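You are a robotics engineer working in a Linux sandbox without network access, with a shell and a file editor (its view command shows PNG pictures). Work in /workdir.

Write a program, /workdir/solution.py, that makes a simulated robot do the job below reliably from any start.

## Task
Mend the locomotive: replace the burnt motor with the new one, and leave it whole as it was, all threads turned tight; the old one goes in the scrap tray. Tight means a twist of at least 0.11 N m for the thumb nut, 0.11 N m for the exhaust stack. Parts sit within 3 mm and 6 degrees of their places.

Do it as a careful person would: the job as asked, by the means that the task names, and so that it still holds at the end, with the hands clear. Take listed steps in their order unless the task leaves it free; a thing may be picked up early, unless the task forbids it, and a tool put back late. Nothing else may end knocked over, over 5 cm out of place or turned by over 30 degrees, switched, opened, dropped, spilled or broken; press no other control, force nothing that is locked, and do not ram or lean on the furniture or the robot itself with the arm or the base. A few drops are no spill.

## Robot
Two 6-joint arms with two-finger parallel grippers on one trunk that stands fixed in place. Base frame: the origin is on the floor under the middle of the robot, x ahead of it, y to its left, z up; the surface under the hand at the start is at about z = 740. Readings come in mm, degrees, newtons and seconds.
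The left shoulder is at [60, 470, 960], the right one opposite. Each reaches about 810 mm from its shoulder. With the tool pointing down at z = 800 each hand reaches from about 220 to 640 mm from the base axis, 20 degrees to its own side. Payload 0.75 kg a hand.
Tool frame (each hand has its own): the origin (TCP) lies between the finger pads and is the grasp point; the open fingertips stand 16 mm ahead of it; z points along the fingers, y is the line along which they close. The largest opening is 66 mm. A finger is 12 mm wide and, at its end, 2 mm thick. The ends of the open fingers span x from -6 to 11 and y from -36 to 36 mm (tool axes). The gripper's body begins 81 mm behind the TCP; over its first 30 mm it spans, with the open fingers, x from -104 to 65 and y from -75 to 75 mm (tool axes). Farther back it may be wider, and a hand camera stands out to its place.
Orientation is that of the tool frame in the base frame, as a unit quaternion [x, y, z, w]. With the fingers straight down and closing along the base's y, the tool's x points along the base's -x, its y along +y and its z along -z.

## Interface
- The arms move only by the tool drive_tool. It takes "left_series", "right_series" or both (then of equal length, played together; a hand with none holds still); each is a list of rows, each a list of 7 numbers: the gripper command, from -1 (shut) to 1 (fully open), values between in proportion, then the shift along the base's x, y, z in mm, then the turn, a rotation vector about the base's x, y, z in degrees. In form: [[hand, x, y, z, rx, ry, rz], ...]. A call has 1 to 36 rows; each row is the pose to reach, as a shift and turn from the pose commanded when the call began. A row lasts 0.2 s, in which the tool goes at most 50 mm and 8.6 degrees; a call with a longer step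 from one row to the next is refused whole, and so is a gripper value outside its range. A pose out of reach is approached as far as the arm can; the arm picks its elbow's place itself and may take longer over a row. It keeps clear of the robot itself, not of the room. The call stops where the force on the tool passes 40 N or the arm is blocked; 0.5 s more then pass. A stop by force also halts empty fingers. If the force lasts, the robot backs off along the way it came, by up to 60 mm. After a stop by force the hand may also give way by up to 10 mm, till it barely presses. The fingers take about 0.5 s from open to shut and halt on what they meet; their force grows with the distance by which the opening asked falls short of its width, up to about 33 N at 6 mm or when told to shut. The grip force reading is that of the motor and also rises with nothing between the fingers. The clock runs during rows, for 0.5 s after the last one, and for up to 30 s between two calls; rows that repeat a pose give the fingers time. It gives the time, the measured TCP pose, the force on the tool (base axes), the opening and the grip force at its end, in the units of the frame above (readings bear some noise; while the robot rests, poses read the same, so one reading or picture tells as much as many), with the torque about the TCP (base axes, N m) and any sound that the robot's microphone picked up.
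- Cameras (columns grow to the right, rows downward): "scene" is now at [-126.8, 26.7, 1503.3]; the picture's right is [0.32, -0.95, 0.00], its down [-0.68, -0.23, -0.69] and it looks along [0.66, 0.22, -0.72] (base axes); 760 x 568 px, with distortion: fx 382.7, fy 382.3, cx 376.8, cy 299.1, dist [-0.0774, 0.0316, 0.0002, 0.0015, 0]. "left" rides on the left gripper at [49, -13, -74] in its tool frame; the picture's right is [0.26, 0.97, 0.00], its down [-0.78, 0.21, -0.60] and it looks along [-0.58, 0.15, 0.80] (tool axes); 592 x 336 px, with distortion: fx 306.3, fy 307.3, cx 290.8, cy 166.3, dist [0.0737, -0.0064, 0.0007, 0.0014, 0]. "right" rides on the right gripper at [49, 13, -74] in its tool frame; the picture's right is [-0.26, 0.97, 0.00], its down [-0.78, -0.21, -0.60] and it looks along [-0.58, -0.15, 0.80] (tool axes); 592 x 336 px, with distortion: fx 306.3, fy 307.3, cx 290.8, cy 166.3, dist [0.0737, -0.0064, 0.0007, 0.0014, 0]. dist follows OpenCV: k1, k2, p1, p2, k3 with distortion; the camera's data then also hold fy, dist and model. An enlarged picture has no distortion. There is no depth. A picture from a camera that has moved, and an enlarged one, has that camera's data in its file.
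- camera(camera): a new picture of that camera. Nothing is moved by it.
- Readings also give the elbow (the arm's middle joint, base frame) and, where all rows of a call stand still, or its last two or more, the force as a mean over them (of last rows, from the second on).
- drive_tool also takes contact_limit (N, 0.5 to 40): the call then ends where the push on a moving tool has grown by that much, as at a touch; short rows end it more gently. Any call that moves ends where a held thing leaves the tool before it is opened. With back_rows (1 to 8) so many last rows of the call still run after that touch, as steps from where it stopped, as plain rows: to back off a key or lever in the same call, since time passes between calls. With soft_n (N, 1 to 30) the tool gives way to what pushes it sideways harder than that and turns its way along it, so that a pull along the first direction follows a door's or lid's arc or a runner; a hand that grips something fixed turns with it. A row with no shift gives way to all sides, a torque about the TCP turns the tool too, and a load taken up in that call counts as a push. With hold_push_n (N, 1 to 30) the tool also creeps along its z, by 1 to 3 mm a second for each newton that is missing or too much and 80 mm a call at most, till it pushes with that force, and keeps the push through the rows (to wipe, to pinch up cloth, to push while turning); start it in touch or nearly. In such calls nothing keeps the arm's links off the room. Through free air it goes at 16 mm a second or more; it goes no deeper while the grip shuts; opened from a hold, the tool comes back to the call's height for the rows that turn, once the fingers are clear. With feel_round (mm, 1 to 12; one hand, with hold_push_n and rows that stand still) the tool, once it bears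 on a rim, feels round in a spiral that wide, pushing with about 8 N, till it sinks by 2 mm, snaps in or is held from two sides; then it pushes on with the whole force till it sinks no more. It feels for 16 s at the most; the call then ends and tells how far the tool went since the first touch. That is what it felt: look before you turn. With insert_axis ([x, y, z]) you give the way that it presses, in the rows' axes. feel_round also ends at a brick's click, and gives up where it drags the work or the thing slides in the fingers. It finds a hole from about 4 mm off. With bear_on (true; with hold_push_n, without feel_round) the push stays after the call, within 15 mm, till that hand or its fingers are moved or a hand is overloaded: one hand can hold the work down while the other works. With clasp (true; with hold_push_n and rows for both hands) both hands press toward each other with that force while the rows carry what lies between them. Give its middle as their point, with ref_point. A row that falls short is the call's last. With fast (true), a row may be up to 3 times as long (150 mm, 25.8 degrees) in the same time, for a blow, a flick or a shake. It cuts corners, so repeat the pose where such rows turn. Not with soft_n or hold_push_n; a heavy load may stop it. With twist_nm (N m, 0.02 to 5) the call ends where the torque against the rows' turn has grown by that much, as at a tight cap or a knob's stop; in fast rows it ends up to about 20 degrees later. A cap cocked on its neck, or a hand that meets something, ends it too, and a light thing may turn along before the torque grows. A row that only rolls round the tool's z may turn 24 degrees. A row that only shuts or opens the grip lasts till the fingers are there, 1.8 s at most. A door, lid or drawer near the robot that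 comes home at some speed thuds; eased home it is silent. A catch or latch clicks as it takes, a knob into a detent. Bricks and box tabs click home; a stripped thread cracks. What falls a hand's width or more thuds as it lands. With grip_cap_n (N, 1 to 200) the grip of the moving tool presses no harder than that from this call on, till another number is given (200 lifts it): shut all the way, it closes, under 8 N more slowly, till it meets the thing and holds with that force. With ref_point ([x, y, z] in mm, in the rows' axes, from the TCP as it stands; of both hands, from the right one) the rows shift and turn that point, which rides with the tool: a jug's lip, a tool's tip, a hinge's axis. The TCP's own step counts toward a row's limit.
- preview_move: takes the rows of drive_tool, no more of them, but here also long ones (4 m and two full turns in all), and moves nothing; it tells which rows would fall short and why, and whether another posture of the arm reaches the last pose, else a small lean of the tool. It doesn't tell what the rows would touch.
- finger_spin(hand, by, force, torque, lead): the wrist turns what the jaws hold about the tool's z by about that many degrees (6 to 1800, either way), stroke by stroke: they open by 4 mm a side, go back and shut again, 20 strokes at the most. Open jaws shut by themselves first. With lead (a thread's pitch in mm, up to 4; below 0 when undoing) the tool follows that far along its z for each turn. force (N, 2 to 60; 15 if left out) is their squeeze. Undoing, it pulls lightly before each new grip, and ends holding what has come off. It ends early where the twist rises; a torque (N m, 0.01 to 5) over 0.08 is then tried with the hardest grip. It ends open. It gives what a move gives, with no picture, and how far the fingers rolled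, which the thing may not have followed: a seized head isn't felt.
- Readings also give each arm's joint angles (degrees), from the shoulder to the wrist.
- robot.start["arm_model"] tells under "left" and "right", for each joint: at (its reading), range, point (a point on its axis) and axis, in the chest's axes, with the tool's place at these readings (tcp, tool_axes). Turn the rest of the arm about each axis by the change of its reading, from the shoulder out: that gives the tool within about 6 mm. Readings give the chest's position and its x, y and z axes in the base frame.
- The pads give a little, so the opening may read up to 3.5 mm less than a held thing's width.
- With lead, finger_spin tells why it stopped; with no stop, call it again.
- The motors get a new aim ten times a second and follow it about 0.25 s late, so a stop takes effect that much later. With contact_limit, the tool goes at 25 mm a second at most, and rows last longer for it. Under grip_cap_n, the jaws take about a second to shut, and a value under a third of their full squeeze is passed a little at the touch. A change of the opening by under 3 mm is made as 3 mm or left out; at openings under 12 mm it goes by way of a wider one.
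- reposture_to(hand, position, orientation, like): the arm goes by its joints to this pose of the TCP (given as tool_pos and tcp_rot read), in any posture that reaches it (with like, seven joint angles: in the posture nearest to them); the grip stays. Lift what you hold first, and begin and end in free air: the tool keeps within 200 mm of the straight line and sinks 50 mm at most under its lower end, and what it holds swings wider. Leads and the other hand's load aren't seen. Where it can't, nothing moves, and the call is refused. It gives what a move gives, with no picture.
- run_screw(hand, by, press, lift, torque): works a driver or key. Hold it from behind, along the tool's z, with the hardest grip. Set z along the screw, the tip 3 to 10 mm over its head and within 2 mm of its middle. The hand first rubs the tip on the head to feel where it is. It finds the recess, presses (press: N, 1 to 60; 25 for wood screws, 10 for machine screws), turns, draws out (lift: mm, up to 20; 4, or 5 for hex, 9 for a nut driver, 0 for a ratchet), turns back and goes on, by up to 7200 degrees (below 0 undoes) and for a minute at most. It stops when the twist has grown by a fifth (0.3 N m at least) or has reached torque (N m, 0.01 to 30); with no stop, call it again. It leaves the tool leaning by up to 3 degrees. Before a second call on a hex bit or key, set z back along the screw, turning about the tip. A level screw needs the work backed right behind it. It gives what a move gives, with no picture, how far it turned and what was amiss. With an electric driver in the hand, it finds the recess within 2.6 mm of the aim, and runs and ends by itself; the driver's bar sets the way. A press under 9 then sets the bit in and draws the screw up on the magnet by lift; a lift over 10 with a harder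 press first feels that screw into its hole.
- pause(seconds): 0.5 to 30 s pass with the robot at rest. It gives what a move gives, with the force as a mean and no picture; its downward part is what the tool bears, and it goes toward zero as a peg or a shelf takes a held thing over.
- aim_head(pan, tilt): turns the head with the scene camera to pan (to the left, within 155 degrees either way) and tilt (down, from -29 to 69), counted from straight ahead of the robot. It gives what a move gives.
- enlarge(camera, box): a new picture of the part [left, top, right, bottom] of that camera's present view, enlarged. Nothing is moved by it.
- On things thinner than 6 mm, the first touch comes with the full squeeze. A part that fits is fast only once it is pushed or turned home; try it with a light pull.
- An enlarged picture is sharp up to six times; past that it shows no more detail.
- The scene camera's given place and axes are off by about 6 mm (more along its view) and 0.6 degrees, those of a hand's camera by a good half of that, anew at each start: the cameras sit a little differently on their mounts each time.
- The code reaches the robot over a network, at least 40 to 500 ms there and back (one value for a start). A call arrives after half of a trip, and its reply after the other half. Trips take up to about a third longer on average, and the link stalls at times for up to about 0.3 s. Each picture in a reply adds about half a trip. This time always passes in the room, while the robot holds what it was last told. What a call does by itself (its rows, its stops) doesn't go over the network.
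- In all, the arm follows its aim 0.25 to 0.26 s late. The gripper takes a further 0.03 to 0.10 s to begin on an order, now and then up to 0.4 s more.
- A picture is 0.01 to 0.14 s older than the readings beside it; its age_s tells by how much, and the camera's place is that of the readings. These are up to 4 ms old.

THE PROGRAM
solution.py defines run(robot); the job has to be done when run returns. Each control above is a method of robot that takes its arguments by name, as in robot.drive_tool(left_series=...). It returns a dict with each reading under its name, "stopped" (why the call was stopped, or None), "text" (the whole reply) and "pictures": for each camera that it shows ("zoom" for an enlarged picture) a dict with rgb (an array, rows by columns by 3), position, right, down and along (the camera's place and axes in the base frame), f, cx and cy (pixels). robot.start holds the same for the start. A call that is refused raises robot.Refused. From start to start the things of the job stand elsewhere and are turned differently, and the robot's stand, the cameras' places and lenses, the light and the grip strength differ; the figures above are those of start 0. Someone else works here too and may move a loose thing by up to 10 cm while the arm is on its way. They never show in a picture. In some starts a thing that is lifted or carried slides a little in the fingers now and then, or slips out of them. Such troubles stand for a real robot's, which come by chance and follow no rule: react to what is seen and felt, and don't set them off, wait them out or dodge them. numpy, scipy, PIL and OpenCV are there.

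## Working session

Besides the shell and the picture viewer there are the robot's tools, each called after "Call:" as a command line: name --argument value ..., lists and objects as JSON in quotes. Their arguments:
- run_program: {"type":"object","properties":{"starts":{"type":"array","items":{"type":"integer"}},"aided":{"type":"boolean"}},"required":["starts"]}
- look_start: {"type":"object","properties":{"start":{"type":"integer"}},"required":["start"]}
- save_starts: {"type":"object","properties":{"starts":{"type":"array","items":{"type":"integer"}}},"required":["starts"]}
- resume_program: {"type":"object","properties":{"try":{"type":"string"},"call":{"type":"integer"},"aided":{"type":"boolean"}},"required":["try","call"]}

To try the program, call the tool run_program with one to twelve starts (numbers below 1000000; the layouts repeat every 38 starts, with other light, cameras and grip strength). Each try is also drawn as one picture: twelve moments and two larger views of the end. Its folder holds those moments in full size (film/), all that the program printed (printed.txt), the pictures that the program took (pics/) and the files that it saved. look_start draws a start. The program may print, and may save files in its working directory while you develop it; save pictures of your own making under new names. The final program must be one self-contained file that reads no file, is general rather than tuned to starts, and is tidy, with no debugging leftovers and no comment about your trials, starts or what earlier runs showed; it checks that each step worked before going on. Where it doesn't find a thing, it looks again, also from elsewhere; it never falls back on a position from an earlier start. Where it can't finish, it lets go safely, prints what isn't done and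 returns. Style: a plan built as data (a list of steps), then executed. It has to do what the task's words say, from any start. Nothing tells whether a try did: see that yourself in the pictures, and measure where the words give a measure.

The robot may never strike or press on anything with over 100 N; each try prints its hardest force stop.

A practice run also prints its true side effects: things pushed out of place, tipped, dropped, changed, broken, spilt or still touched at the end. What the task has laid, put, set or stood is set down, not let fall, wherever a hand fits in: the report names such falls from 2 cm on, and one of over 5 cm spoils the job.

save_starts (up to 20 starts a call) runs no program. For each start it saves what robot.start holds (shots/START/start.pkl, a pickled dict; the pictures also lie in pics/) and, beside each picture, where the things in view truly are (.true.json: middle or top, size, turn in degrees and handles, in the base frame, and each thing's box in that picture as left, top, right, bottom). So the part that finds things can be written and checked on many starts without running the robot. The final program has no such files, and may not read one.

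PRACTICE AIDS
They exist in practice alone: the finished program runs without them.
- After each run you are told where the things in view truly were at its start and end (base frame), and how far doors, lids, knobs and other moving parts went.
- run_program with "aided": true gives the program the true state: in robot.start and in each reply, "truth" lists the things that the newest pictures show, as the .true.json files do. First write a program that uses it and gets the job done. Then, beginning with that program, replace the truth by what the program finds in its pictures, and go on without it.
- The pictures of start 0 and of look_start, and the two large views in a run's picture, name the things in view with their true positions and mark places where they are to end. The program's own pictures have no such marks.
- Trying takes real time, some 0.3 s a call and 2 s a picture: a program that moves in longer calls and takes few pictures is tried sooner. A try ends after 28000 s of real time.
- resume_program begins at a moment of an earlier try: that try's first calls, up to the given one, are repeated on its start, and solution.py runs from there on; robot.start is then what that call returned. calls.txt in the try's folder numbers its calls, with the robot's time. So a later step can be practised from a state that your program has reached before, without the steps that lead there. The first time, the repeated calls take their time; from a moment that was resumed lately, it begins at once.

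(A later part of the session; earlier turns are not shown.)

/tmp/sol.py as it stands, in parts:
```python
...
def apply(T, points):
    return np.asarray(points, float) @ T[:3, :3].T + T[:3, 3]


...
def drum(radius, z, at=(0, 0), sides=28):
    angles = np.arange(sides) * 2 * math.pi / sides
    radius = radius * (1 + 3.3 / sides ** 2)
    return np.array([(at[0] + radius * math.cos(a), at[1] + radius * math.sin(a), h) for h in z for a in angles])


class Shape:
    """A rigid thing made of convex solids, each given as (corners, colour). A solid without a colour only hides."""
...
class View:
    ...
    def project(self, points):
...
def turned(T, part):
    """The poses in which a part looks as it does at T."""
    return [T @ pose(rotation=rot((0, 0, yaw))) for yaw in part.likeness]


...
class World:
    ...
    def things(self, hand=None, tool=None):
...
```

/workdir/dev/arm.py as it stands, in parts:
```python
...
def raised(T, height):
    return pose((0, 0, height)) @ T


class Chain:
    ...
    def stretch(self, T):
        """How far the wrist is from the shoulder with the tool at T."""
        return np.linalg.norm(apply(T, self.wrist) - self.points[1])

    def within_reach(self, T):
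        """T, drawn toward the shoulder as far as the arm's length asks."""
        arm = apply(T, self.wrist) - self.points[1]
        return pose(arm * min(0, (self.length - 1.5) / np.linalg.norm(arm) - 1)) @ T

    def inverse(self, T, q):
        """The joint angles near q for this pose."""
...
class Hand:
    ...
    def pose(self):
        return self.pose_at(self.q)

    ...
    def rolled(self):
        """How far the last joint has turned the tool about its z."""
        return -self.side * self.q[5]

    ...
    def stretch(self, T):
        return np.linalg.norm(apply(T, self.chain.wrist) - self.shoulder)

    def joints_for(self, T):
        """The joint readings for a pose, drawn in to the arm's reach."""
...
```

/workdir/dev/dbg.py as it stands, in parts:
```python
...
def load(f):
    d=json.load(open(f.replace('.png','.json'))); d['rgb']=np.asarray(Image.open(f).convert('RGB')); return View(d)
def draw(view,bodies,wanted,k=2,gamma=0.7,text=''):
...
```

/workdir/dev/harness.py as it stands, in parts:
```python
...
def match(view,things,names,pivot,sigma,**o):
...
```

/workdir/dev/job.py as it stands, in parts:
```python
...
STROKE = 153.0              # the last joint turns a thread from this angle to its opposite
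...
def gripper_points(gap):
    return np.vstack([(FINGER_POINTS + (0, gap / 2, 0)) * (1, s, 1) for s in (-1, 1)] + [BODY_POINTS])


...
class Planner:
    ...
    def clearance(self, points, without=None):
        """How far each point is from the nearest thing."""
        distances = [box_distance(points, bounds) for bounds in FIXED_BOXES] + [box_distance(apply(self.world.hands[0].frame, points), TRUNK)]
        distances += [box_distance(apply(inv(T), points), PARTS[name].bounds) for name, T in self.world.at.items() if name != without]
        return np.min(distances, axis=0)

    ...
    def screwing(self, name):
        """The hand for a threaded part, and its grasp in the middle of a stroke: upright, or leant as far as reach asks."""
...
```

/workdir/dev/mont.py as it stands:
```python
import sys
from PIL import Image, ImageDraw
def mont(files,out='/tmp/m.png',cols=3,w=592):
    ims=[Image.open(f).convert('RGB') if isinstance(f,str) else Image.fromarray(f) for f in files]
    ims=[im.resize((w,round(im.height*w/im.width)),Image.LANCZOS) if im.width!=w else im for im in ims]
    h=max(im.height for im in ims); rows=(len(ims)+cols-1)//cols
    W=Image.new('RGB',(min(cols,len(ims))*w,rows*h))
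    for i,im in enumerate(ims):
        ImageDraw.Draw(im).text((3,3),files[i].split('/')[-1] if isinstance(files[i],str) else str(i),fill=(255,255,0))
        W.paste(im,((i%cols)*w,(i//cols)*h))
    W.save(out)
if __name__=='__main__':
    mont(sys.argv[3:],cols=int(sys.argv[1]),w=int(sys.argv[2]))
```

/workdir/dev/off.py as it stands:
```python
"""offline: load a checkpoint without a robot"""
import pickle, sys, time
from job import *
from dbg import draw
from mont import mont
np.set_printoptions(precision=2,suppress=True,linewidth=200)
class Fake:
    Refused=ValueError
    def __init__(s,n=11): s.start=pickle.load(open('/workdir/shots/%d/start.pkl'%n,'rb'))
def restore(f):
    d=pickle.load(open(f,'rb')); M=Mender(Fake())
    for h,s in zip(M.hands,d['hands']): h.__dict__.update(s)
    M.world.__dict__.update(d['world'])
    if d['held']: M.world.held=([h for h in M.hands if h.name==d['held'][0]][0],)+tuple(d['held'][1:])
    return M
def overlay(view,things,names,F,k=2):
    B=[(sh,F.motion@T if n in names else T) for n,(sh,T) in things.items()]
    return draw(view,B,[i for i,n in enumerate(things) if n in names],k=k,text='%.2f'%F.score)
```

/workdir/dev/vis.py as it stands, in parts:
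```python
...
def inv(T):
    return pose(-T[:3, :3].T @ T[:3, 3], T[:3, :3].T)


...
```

View /workdir/runs/042_start0/film.png

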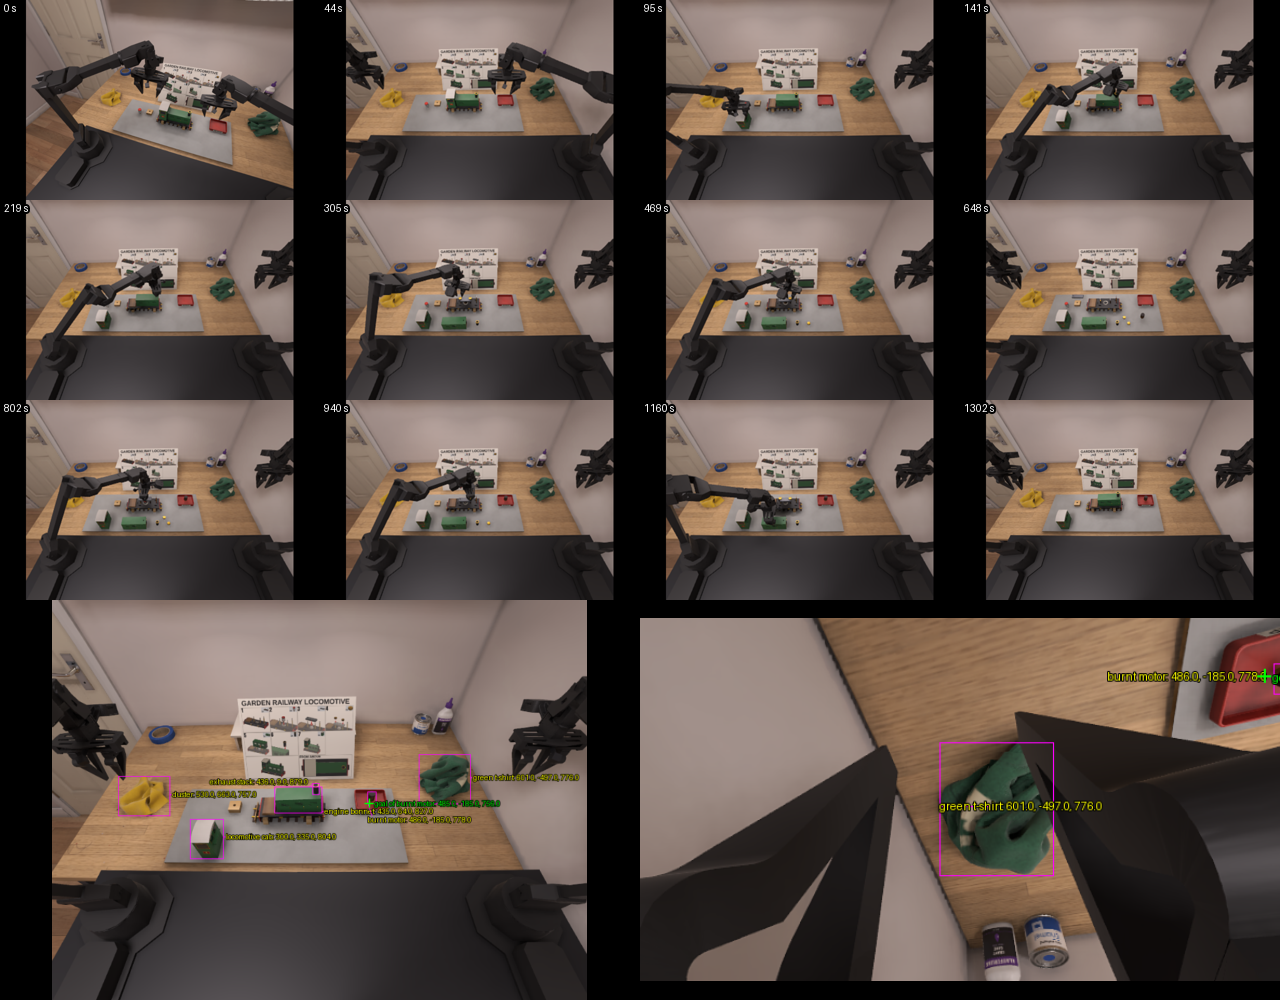

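```bash
cd /workdir/runs/042_start0; ls pics | tail -30 | tr '\n' ' '; python /workdir/dev/mont.py 2 760 ov/0767_3_loco.jpg ov/0792_5_loco.jpg ov/0766_1_loco.jpg ov/0766_2_stack.jpg
```

```text
796_zoom.json 796_zoom.png 797_zoom.json 797_zoom.png 798_zoom.json 798_zoom.png 803_left.json 803_left.png 820_left.json 820_left.png 822_left.json 822_left.png 823_zoom.json 823_zoom.png 825_left.json 825_left.png 826_zoom.json 826_zoom.png 850_zoom.json 850_zoom.png 851_zoom.json 851_zoom.png 852_zoom.json 852_zoom.png 853_zoom.json 853_zoom.png 854_zoom.json 854_zoom.png 855_zoom.json 855_zoom.png 
```

View /tmp/m.png

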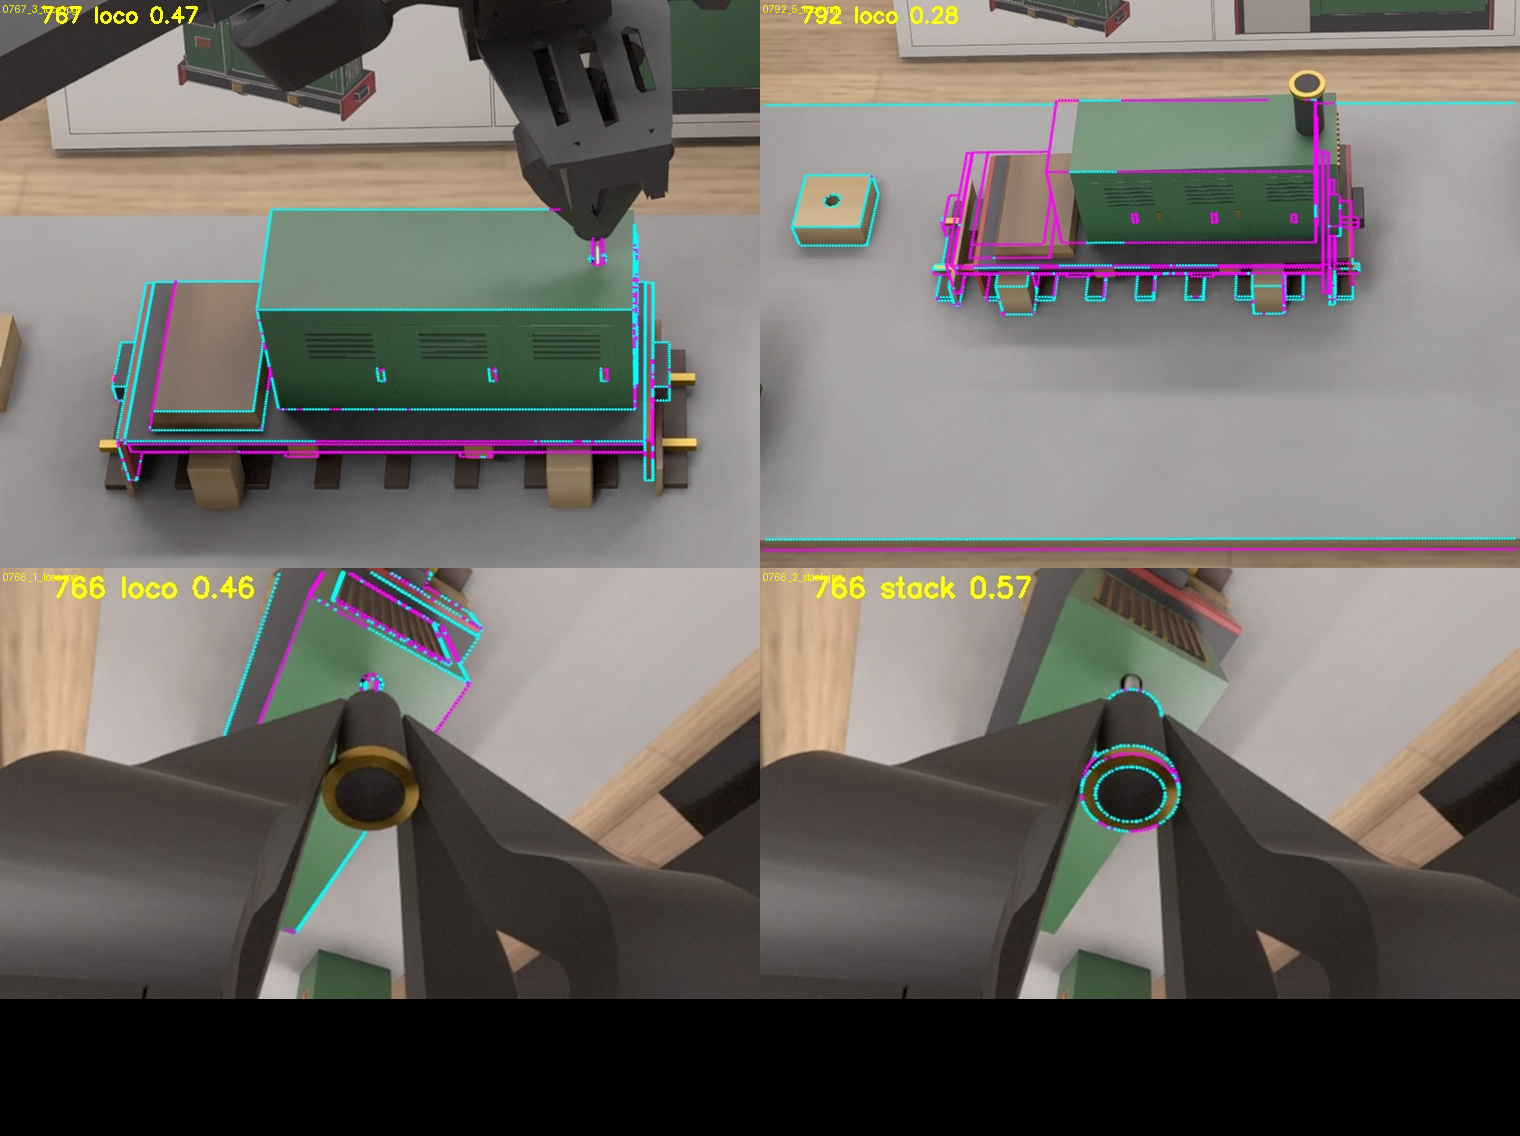

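```bash
cd /workdir/runs/042_start6; grep -B1 reposture calls.txt | head -20; cd /workdir/dev; python - <<'E'
from off import *
M=restore('/workdir/runs/042_start1/t425.pkl')
h=M.hands[1]; print(h.q,h.chain.limits,h.pose[:3,3],h.frame[:3,3])
for z in (0,20,50,80,110,140,170,200):
    T=raised(h.pose,z); q=h.chain.inverse(h.chain.within_reach(pose(-h.error[6:])@h.frame@T),h.q+h.error[:6])-h.error[:6]; print(z,q)
M=restore('/workdir/runs/042_start2/t458.pkl'); P=M.planner
print({k:v[:3,3] for k,v in M.world.at.items()})
hand,grasp=P.screwing('front nut'); name='front nut'
for T in turned(M.world.at[name],PARTS[name]):
    tool=T@rolled(grasp,-STROKE); pts=gripper_points(32); c=P.clearance(apply(tool,pts),name)-(0.01+0.08*(16-pts[:,2]))
    try: q=hand.joints_for(tool)[5]
    except Trouble as t: q=str(t)
    print(hand.stretch(tool),c.min(),pts[c.argmin()],apply(tool,pts)[c.argmin()],q)
E
cd ../runs/042_start6; python /workdir/dev/mont.py 2 760 ov/0491_*.jpg ../042_start4/ov/0434_*.jpg
```

```text
1 2.9 s drive_tool
2 3.7 s reposture_to
3 6.4 s drive_tool
4 7.2 s reposture_to
--
21 36.7 s drive_tool
22 37.6 s reposture_to
--
32 52.5 s drive_tool
33 53.3 s reposture_to
--
61 96.9 s drive_tool
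62 97.7 s reposture_to
--
122 206.5 s drive_tool
123 207.3 s reposture_to
--
154 251.9 s drive_tool
155 252.7 s reposture_to
--
[ 36.96  46.52  64.08 -17.02  86.92 -43.45] [[-175. -104.    2. -175. -105. -175.]
 [ 175.   70.  178.  175.  126.  175.]] [  49.76 -278.06  836.05] [424.22  52.1   -0.07]
0 [ 36.96  46.52  64.08 -17.02  86.92 -43.45]
20 [ 36.96  44.95  63.02 -16.97  89.38 -44.39]
50 [ 36.95  42.96  60.78 -16.96  93.33 -45.9 ]
80 [ 36.95  41.44  57.71 -17.07  97.61 -47.54]
110 [ 36.95  40.5   53.65 -17.33 102.28 -49.37]
140 [ 36.95  40.27  48.33 -17.81 107.44 -51.46]
170 [ 36.94  41.05  41.17 -18.63 113.35 -53.99]
200 [ 36.94  43.77  30.32 -20.16 120.82 -57.56]
{'tray': array([  50.39, -290.44,  751.92]), 'cab': array([-137.4 , -243.85,  751.88]), 'stack': array([-139.72,  -87.29,  752.  ]), 'bonnet': array([-149.81,   60.48,  751.89]), 'rear nut': array([-96.58, -59.95, 752.  ]), 'front nut': array([ -22.09, -179.16,  752.  ]), 'burnt motor': array([  50.5 , -290.43,  755.94]), 'new motor': array([  0., -14., 779.]), 'ballast': array([  0., -14., 824.])}
404.566014347015 -1.0235272399072626 [-13. -75. -81.] [ -91.21 -211.9   853.26] 104.30241940965078
404.61163662043225 -5.692980410920757 [ 52.  75. -81.] [ -2.94 -91.08 852.18] 74.31584852267576
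404.6556332697827 -7.77 [ 65. -75. -81.] [-103.28 -233.96  851.96] 44.07251142093551
404.6862176620327 -0.3067945156926193 [-39.  75. -81.] [ -0.53 -96.46 853.7 ] 13.632884412014079
404.695198349254 -7.508738184709859 [-78.    47.73 -81.  ] [  2.22 -89.26 854.35] -16.8810033903533
404.6801703463362 -7.77 [ 65.    61.36 -81.  ] [ -98.4  -222.88  851.96] -47.3224851361752
404.6451581627728 -5.701720774248516 [-78.   -47.73 -81.  ] [  4.81 -90.   854.35] -77.56892098819974
404.599539669214 -5.071356599644805 [-52. -75. -81.] [ -5.7  -88.23 853.91] -107.55889688814476
404.5555369195133 -7.77 [-65.    61.36 -81.  ] [-103.35 -219.75  854.13] -137.30367976200208
404.5249426470542 -7.77 [-104.     20.45  -81.  ] [-119.92 -224.72  854.78] -166.87563537294267
404.5159581799741 -7.77 [-104.    -47.73  -81.  ] [-131.44 -218.53  854.78] 163.61478365942048
404.53099228324265 -7.77 [-104.  -75.  -81.] [-123.32 -260.43  854.78] 134.0443946458479
```

View /tmp/m.png

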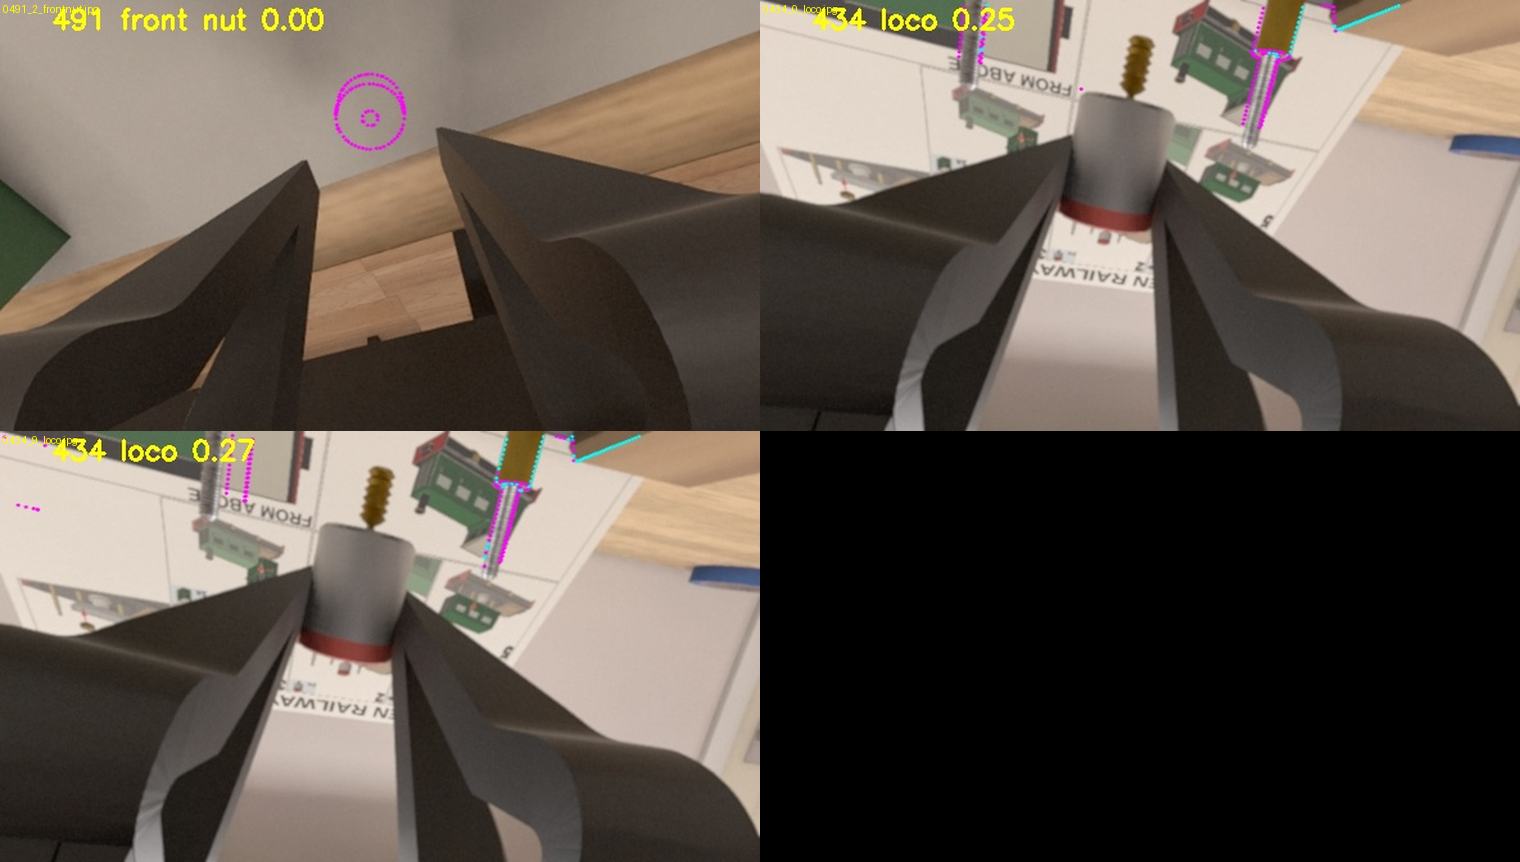

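```bash
cd /workdir; python - <<'E'
import json,glob
for n in range(20):
    seen={}
    for f in glob.glob('shots/%d/pics/*.true.json'%n):
        d=json.load(open(f))
        for t in (d if isinstance(d,list) else d.get('things',[])):
            if 'centre' in t: seen[t['name']]=t
    c=seen.get('locomotive chassis',{}).get('centre'); m=seen.get('new motor')
    print(n,c,m and (m['centre'],m.get('yaw'),m.get('tilt')))
E
grep -c feel_round runs/042*/out.txt; grep -h -B3 -A1 feel_round runs/042*/out.txt | cut -c1-170; sed -n 1,60p dev/dbg.py
```

```text
0 [435.0, 105.0, 814.0] ([433.0, 360.0, 774.0], -34.0, 0)
1 [435.0, 55.0, 814.0] ([445.0, 337.0, 774.0], 40.0, 0)
2 [435.0, -95.0, 814.0] ([487.0, 141.0, 774.0], 122.0, 0)
3 [485.0, -45.0, 814.0] ([556.0, 172.0, 774.0], 137.0, 0)
4 [435.0, -45.0, 814.0] ([519.0, 159.0, 764.0], -90.0, 90)
5 [385.0, -45.0, 814.0] ([355.0, 214.0, 774.0], -90.0, 0)
6 [435.0, 5.0, 814.0] ([425.0, 259.0, 774.0], 100.0, 0)
7 [435.0, -95.0, 814.0] ([508.0, 166.0, 774.0], -156.0, 0)
8 [385.0, -95.0, 814.0] ([398.0, 185.0, 774.0], -153.0, 0)
9 [385.0, 5.0, 814.0] ([363.0, 222.0, 774.0], -100.0, 0)
10 [385.0, -45.0, 814.0] ([477.0, 197.0, 774.0], 22.0, 0)
11 [385.0, 55.0, 814.0] ([407.0, 303.0, 774.0], -78.0, 0)
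12 [435.0, 5.0, 814.0] ([479.0, 236.0, 774.0], 152.0, 0)
13 [435.0, 55.0, 814.0] ([372.0, 261.0, 774.0], -70.0, 0)
14 [385.0, -95.0, 814.0] ([361.0, 153.0, 774.0], 160.0, 0)
15 [385.0, -45.0, 814.0] ([470.0, 156.0, 774.0], 167.0, 0)
16 [385.0, 55.0, 814.0] ([431.0, 298.0, 774.0], -124.0, 0)
17 [435.0, 105.0, 814.0] ([494.0, 338.0, 774.0], -16.0, 0)
18 [435.0, -45.0, 814.0] ([477.0, 183.0, 774.0], 17.0, 0)
19 [385.0, 55.0, 814.0] ([456.0, 334.0, 774.0], -93.0, 0)
runs/042_start0/out.txt:1
runs/042_start1/out.txt:0
runs/042_start2/out.txt:0
runs/042_start3/out.txt:1
runs/042_start4/out.txt:0
runs/042_start6/out.txt:1
   774 plumb x3 miss [ 0.2 -1.2  7.6]
   775 press (4, 1.2) {} foot [  0.5 -87.7 869.1] F [6.0, -8.4, 6.1] | 
   STOP 776 drive_tool stopped in row 6 (left hand): it sank and bears again, or is held from two sides; the commanded pose is now the measured one
   776 press (6, 1.2) {'feel_round': 3} foot [  1.8 -89.2 860.2] F [0.1, -0.1, 1.6] | the left tool went since the first touch: [1.0, -0.9, -9.0] / stopped in row 6 (left
   777 rolled to -151 gap 14.8 pad [  2.1 -86.5 873.9] tilt [ 1.8 -1. ] M 0.14
--
   798 ease x6 miss [ 0.3 -0.2  2. ]
   802 plumb x4 miss [1.4 1.5 6.1]
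   803 press (4, 1.2) {} foot [  2.3 -84.3 867.5] F [-6.6, -3.8, 7.9] | 
   804 press (6, 1.2) {'feel_round': 3} foot [  5.4 -84.3 865.8] F [-11.0, -8.9, 9.9] | the right tool went since the first touch: [3.0, 0.1, -1.9]
   806 plumb x2 miss [-2.3 -1.2 -5.7]
--
   416 plumb x1 miss [ 1.4 -1.8 21.5]
   417 press (4, 1.2) {} foot [  3.5 -18.5 795. ] F [5.9, -4.9, 10.0] | 
   STOP 418 drive_tool stopped in row 6 (left hand): it sank and bears again, or is held from two sides; the commanded pose is now the measured one
   418 press (6, 1.2) {'feel_round': 3} foot [ -1.8 -15.  786.4] F [6.6, -5.6, 0.8] | the left tool went since the first touch: [-5.3, 4.6, -8.9] / stopped in row 6 (left
   419 plumb x1 miss [ 1.7 -2.1  1.9]
import json, pickle, cv2, numpy as np
from PIL import Image
from vis import *
from mont import mont
np.set_printoptions(precision=2,suppress=True,linewidth=200)
def load(f):
    d=json.load(open(f.replace('.png','.json'))); d['rgb']=np.asarray(Image.open(f).convert('RGB')); return View(d)
def draw(view,bodies,wanted,k=2,gamma=0.7,text=''):
    im=cv2.resize((255*(view.rgb/255.)**gamma).astype('uint8'),None,fx=k,fy=k,interpolation=cv2.INTER_CUBIC)
    P,n,s,_=outline(view,bodies,wanted,3)
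    if len(P):
        u=view.project(P); g,q=search_edges(view,u,n,s,2)
        for a,gg,qq in zip(u,g,q):
            c=(0,255,255) if qq>0.3 and abs(gg)<0.8 else (255,0,255)
            cv2.circle(im,tuple(np.round(((a+.5)*k-.5)*8).astype(int)),6,c,-1,cv2.LINE_AA,3)
    cv2.putText(im,text,(40,22),0,0.7,(255,255,0),2)
    return im
def calls(run):
    """(picture file, last readings) in order"""
    import glob
    d=pickle.load(open(run+'/log.pkl','rb'))
    files=sorted(f for f in glob.glob(run+'/pics/*.png') if '/000_' not in f)
    out=[]; last=d['start']
    for name,kw,r,cmd,pics in d['log']:
        if 'left_tool_pos' in r: last=r
        if pics: out.append((kw['camera'],last,r))
    files=files[-len(out):] if out else []
    return [(f,)+o for f,o in zip(files,out)]
def shots(n):
    import glob
    S=pickle.load(open(glob.glob('/workdir/runs/%03d_*/shots.pkl'%n)[0],'rb'))
    for s in S: s['view']=View(s['pic']); s['view'].pose=s['pose']
    return S
def ortho(v,z,xr,yr,k=6,g=.7):
    xs=np.arange(xr[1],xr[0],-1/k); ys=np.arange(yr[1],yr[0],-1/k)
    P=np.stack([*np.meshgrid(xs,ys,indexing='ij'),np.full((len(xs),len(ys)),z)],-1)
    u=v.project(P).astype(np.float32); im=cv2.remap((255*(v.rgb/255.)**g).astype('uint8'),u[...,0],u[...,1],cv2.INTER_CUBIC)
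    for y in range(int(yr[0])//10*10+10,int(yr[1]),10):
        c=int((yr[1]-y)*k); im[::4,c]=(0,255,255); cv2.putText(im,str(y),(c+2,im.shape[0]-5),0,.4,(255,255,0),1)
    for x in range(int(xr[0])//10*10+10,int(xr[1]),10):
        r=int((xr[1]-x)*k); im[r,::4]=(0,255,255); cv2.putText(im,str(x),(2,r-2),0,.4,(255,255,0),1)
    return im
```

```bash
cd /workdir/dev; cat > t_stud.py <<'E'
from off import *
from dbg import load
import glob,re
ims=[]
for run,pk,hn,name in (('042_start0','t784',0,'stack'),('042_start3','t824',1,'stack'),('042_start6','s13',1,'stack')):
    M=restore('/workdir/runs/%s/%s.pkl'%(run,pk)); w=M.world; h=M.hands[hn]
    w.at.pop('stack',None); w.fitted.discard('stack'); w.held=None
    fs=sorted(glob.glob('/workdir/runs/%s/pics/*_%s.png'%(run,h.name)))
    fs=fs[-2:] if run[-1]=='0' else fs[-6:-1] if run[-1]=='3' else fs[-2:]
    if run[-1]=='3': fs=[f for f in sorted(glob.glob('/workdir/runs/%s/pics/*_right.png'%run))][-7:-1]
    for f in fs:
        v=load(f); h.q=np.r_[40,40,50,0,90,153*h.side]; h.q=h.chain.inverse(v.pose@inv(h.stated_mount),h.q); v.pose=h.pose@h.mount; h.gap=14.5
        foot=h.pose@pose(PAD)@pose((0,0,0),np.diag([-1,1,-1.]))@pose((0,0,-11))
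        th=w.things(h); th['stack']=(PARTS['stack'].shape,foot)
        F=match(v,th,w.loco,h.pose[:3,3],(1.5,1.5,1.5,.6,.6,.6),reach=15); v.pose=inv(F.motion)@v.pose
        tool=inv(F.motion)@h.pose; th=w.things(h,tool); th['stack']=(PARTS['stack'].shape,inv(F.motion)@foot)
        S=match(v,th,{'stack'},apply(tool,PAD),(2.5,2.5,2.5,.7,.7,.7),reach=12); th['stack']=(PARTS['stack'].shape,S.motion@th['stack'][1])
        C=match(v,th,{'chassis'},(0,-86,860),(1.5,1.5,.3,.05,.05,.1))
        B=match(v,th,{'bonnet'},(0,-86,856),(1.5,1.5,.3,.05,.05,.5))
        th['stud']=(Shape([(drum(2.01,(852.7,866.6),(0,-86.1),10),STEEL)]),np.eye(4))
        D=match(v,th,{'stud'},(0,-86,860),(1.5,1.5,.1,.05,.05,.1))
        print(f[-26:],'foot',th['stack'][1][:3,3],'loco %.2f'%F.score,'chassis',C.x[:3],'%.2f'%C.score,'bonnet',B.x[:3],'stud',D.x[:3],'%.2f %d'%(D.score,D.count))
        im=draw(v,list(th.values()),[k for k,n in enumerate(th) if n in('chassis','bonnet','stack')],k=5,gamma=.6); c=(v.project((0,-86,866))*5).astype(int)
        ims.append(im[max(0,c[1]-150):max(0,c[1]-150)+640,c[0]-250:c[0]+250])
        cv2.imwrite('/tmp/s%d.png'%len(ims),ims[-1][...,::-1])
E
python t_stud.py; python mont.py 5 380 /tmp/s{1,2,3,4,5,6,7,8,9,10}.png
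```

```text
2_start0/pics/822_left.png foot [  0.83 -86.21 888.42] loco 0.44 chassis [ 0.02 -0.03 -0.01] 0.65 bonnet [-0.02  0.01  0.  ] stud [ 0.06 -0.16 -0.  ] 0.51 34
2_start0/pics/825_left.png foot [ -0.27 -85.44 876.41] loco 0.46 chassis [ 0.04 -0.02 -0.02] 0.66 bonnet [-0.01  0.01  0.01] stud [ 0.05 -0.08 -0.  ] 0.52 18
_start3/pics/829_right.png foot [-137.53  -90.66  799.25] loco 0.28 chassis [-0.95 -0.43 -0.04] 0.27 bonnet [-0.07  0.   -0.  ] stud [0. 0. 0.] 0.00 0Traceback (most recent call last):
  File "/workdir/dev/t_stud.py", line 25, in <module>
    cv2.imwrite('/tmp/s%d.png'%len(ims),ims[-1][...,::-1])
    ~~~~~~~~~~~^^^^^^^^^^^^^^^^^^^^^^^^^^^^^^^^^^^^^^^^^^^
cv2.error: OpenCV(4.12.0) /io/opencv/modules/imgcodecs/src/loadsave.cpp:1146: error: (-215:Assertion failed) !_img.empty() in function 'imwrite'

Traceback (most recent call last):
  File "/workdir/dev/mont.py", line 13, in <module>
    mont(sys.argv[3:],cols=int(sys.argv[1]),w=int(sys.argv[2]))
    ~~~~^^^^^^^^^^^^^^^^^^^^^^^^^^^^^^^^^^^^^^^^^^^^^^^^^^^^^^^
  File "/workdir/dev/mont.py", line 4, in mont
    ims=[Image.open(f).convert('RGB') if isinstance(f,str) else Image.fromarray(f) for f in files]
         ~~~~~~~~~~^^^
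FileNotFoundError: [Errno 2] No such file or directory: '/tmp/s3.png'
```

View /tmp/m.png

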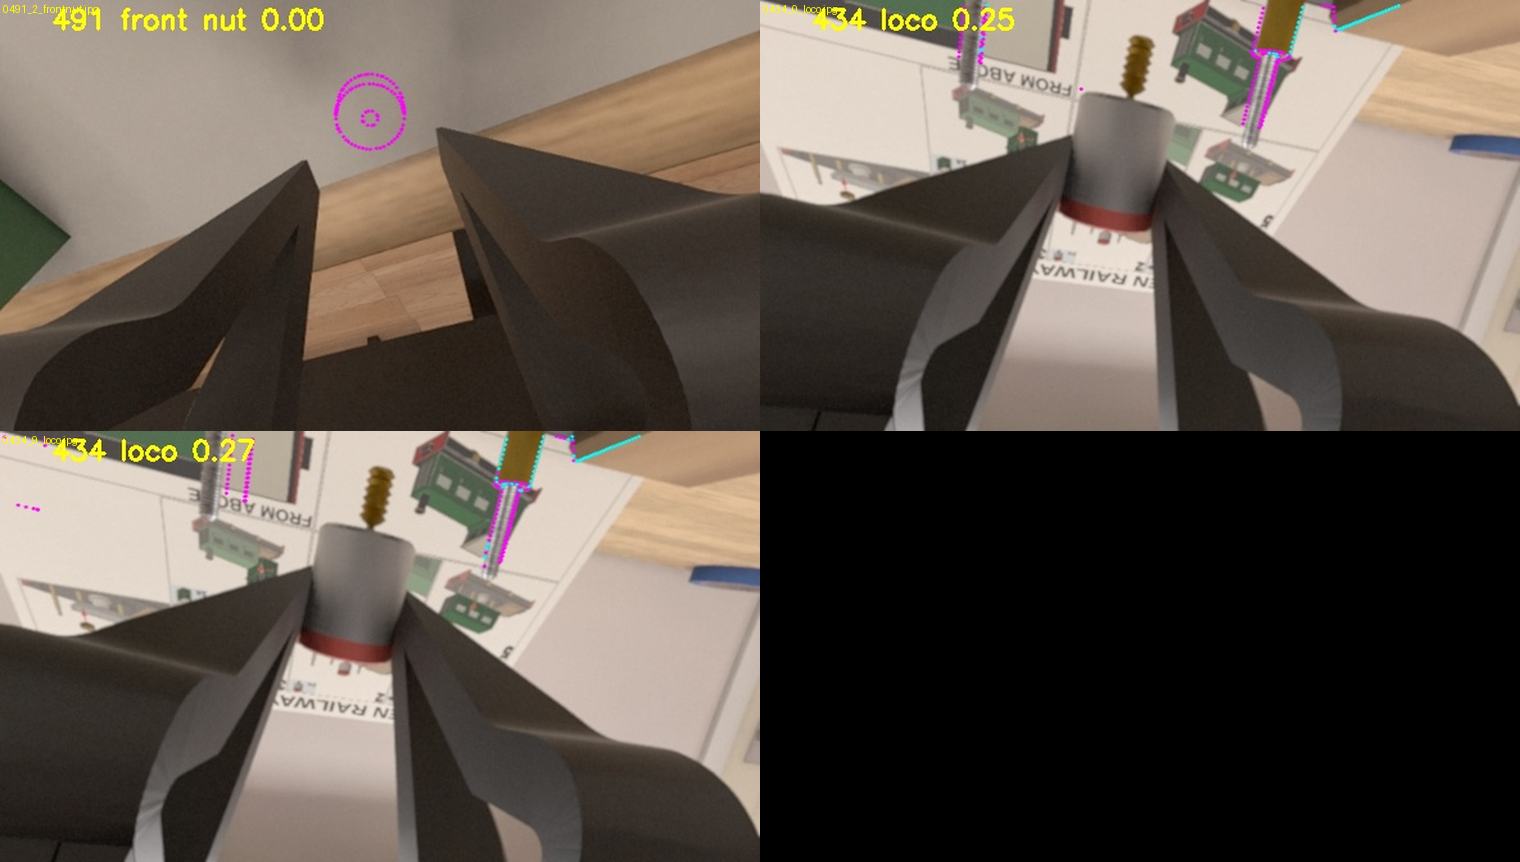

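```bash
cd /workdir/dev; sed -i "s/\[-7:-1\]/[-6:-1]/" t_stud.py; python t_stud.py; python mont.py 5 380 /tmp/s{1,2,3,4,5,6,7,8,9}.png
```

```text
2_start0/pics/822_left.png foot [  0.83 -86.21 888.42] loco 0.44 chassis [ 0.02 -0.03 -0.01] 0.65 bonnet [-0.02  0.01  0.  ] stud [ 0.06 -0.16 -0.  ] 0.51 34
2_start0/pics/825_left.png foot [ -0.27 -85.44 876.41] loco 0.46 chassis [ 0.04 -0.02 -0.02] 0.66 bonnet [-0.01  0.01  0.01] stud [ 0.05 -0.08 -0.  ] 0.52 18
_start3/pics/846_right.png foot [ -1.08 -88.18 885.51] loco 0.59 chassis [-0.08 -0.03  0.  ] 0.44 bonnet [-0.02  0.03 -0.01] stud [ 0.2 -0.6 -0. ] 0.34 22
_start3/pics/848_right.png foot [ -1.9  -84.73 887.37] loco 0.53 chassis [-0.02 -0.44 -0.  ] 0.39 bonnet [-0.02  0.01 -0.02] stud [ 0.18 -0.59 -0.  ] 0.28 17
_start3/pics/851_right.png foot [ -0.23 -85.65 877.45] loco 0.54 chassis [-0.06  0.1   0.  ] 0.42 bonnet [-0.02 -0.03 -0.01] stud [ 0.02 -0.42  0.  ] 0.00 0
_start3/pics/869_right.png foot [ -3.21 -83.93 880.38] loco 0.55 chassis [-0.   -0.03 -0.  ] 0.42 bonnet [ 0.    0.02 -0.01] stud [ 0.03 -0.5  -0.  ] 0.30 19
_start3/pics/872_right.png foot [ -0.64 -86.76 877.93] loco 0.56 chassis [-0.04 -0.3  -0.01] 0.47 bonnet [0.01 0.04 0.  ] stud [ 0.54 -0.57 -0.  ] 0.54 14
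_start6/pics/906_right.png foot [  1.39 -85.83 887.38] loco 0.50 chassis [-0.04 -0.14  0.01] 0.52 bonnet [0.04 0.07 0.01] stud [ 0.09 -0.07 -0.  ] 0.50 30
_start6/pics/909_right.png foot [ -0.07 -86.49 879.54] loco 0.51 chassis [-0.2  -0.17  0.01] 0.54 bonnet [0.04 0.05 0.01] stud [ 0.04 -0.14 -0.  ] 0.60 10
```

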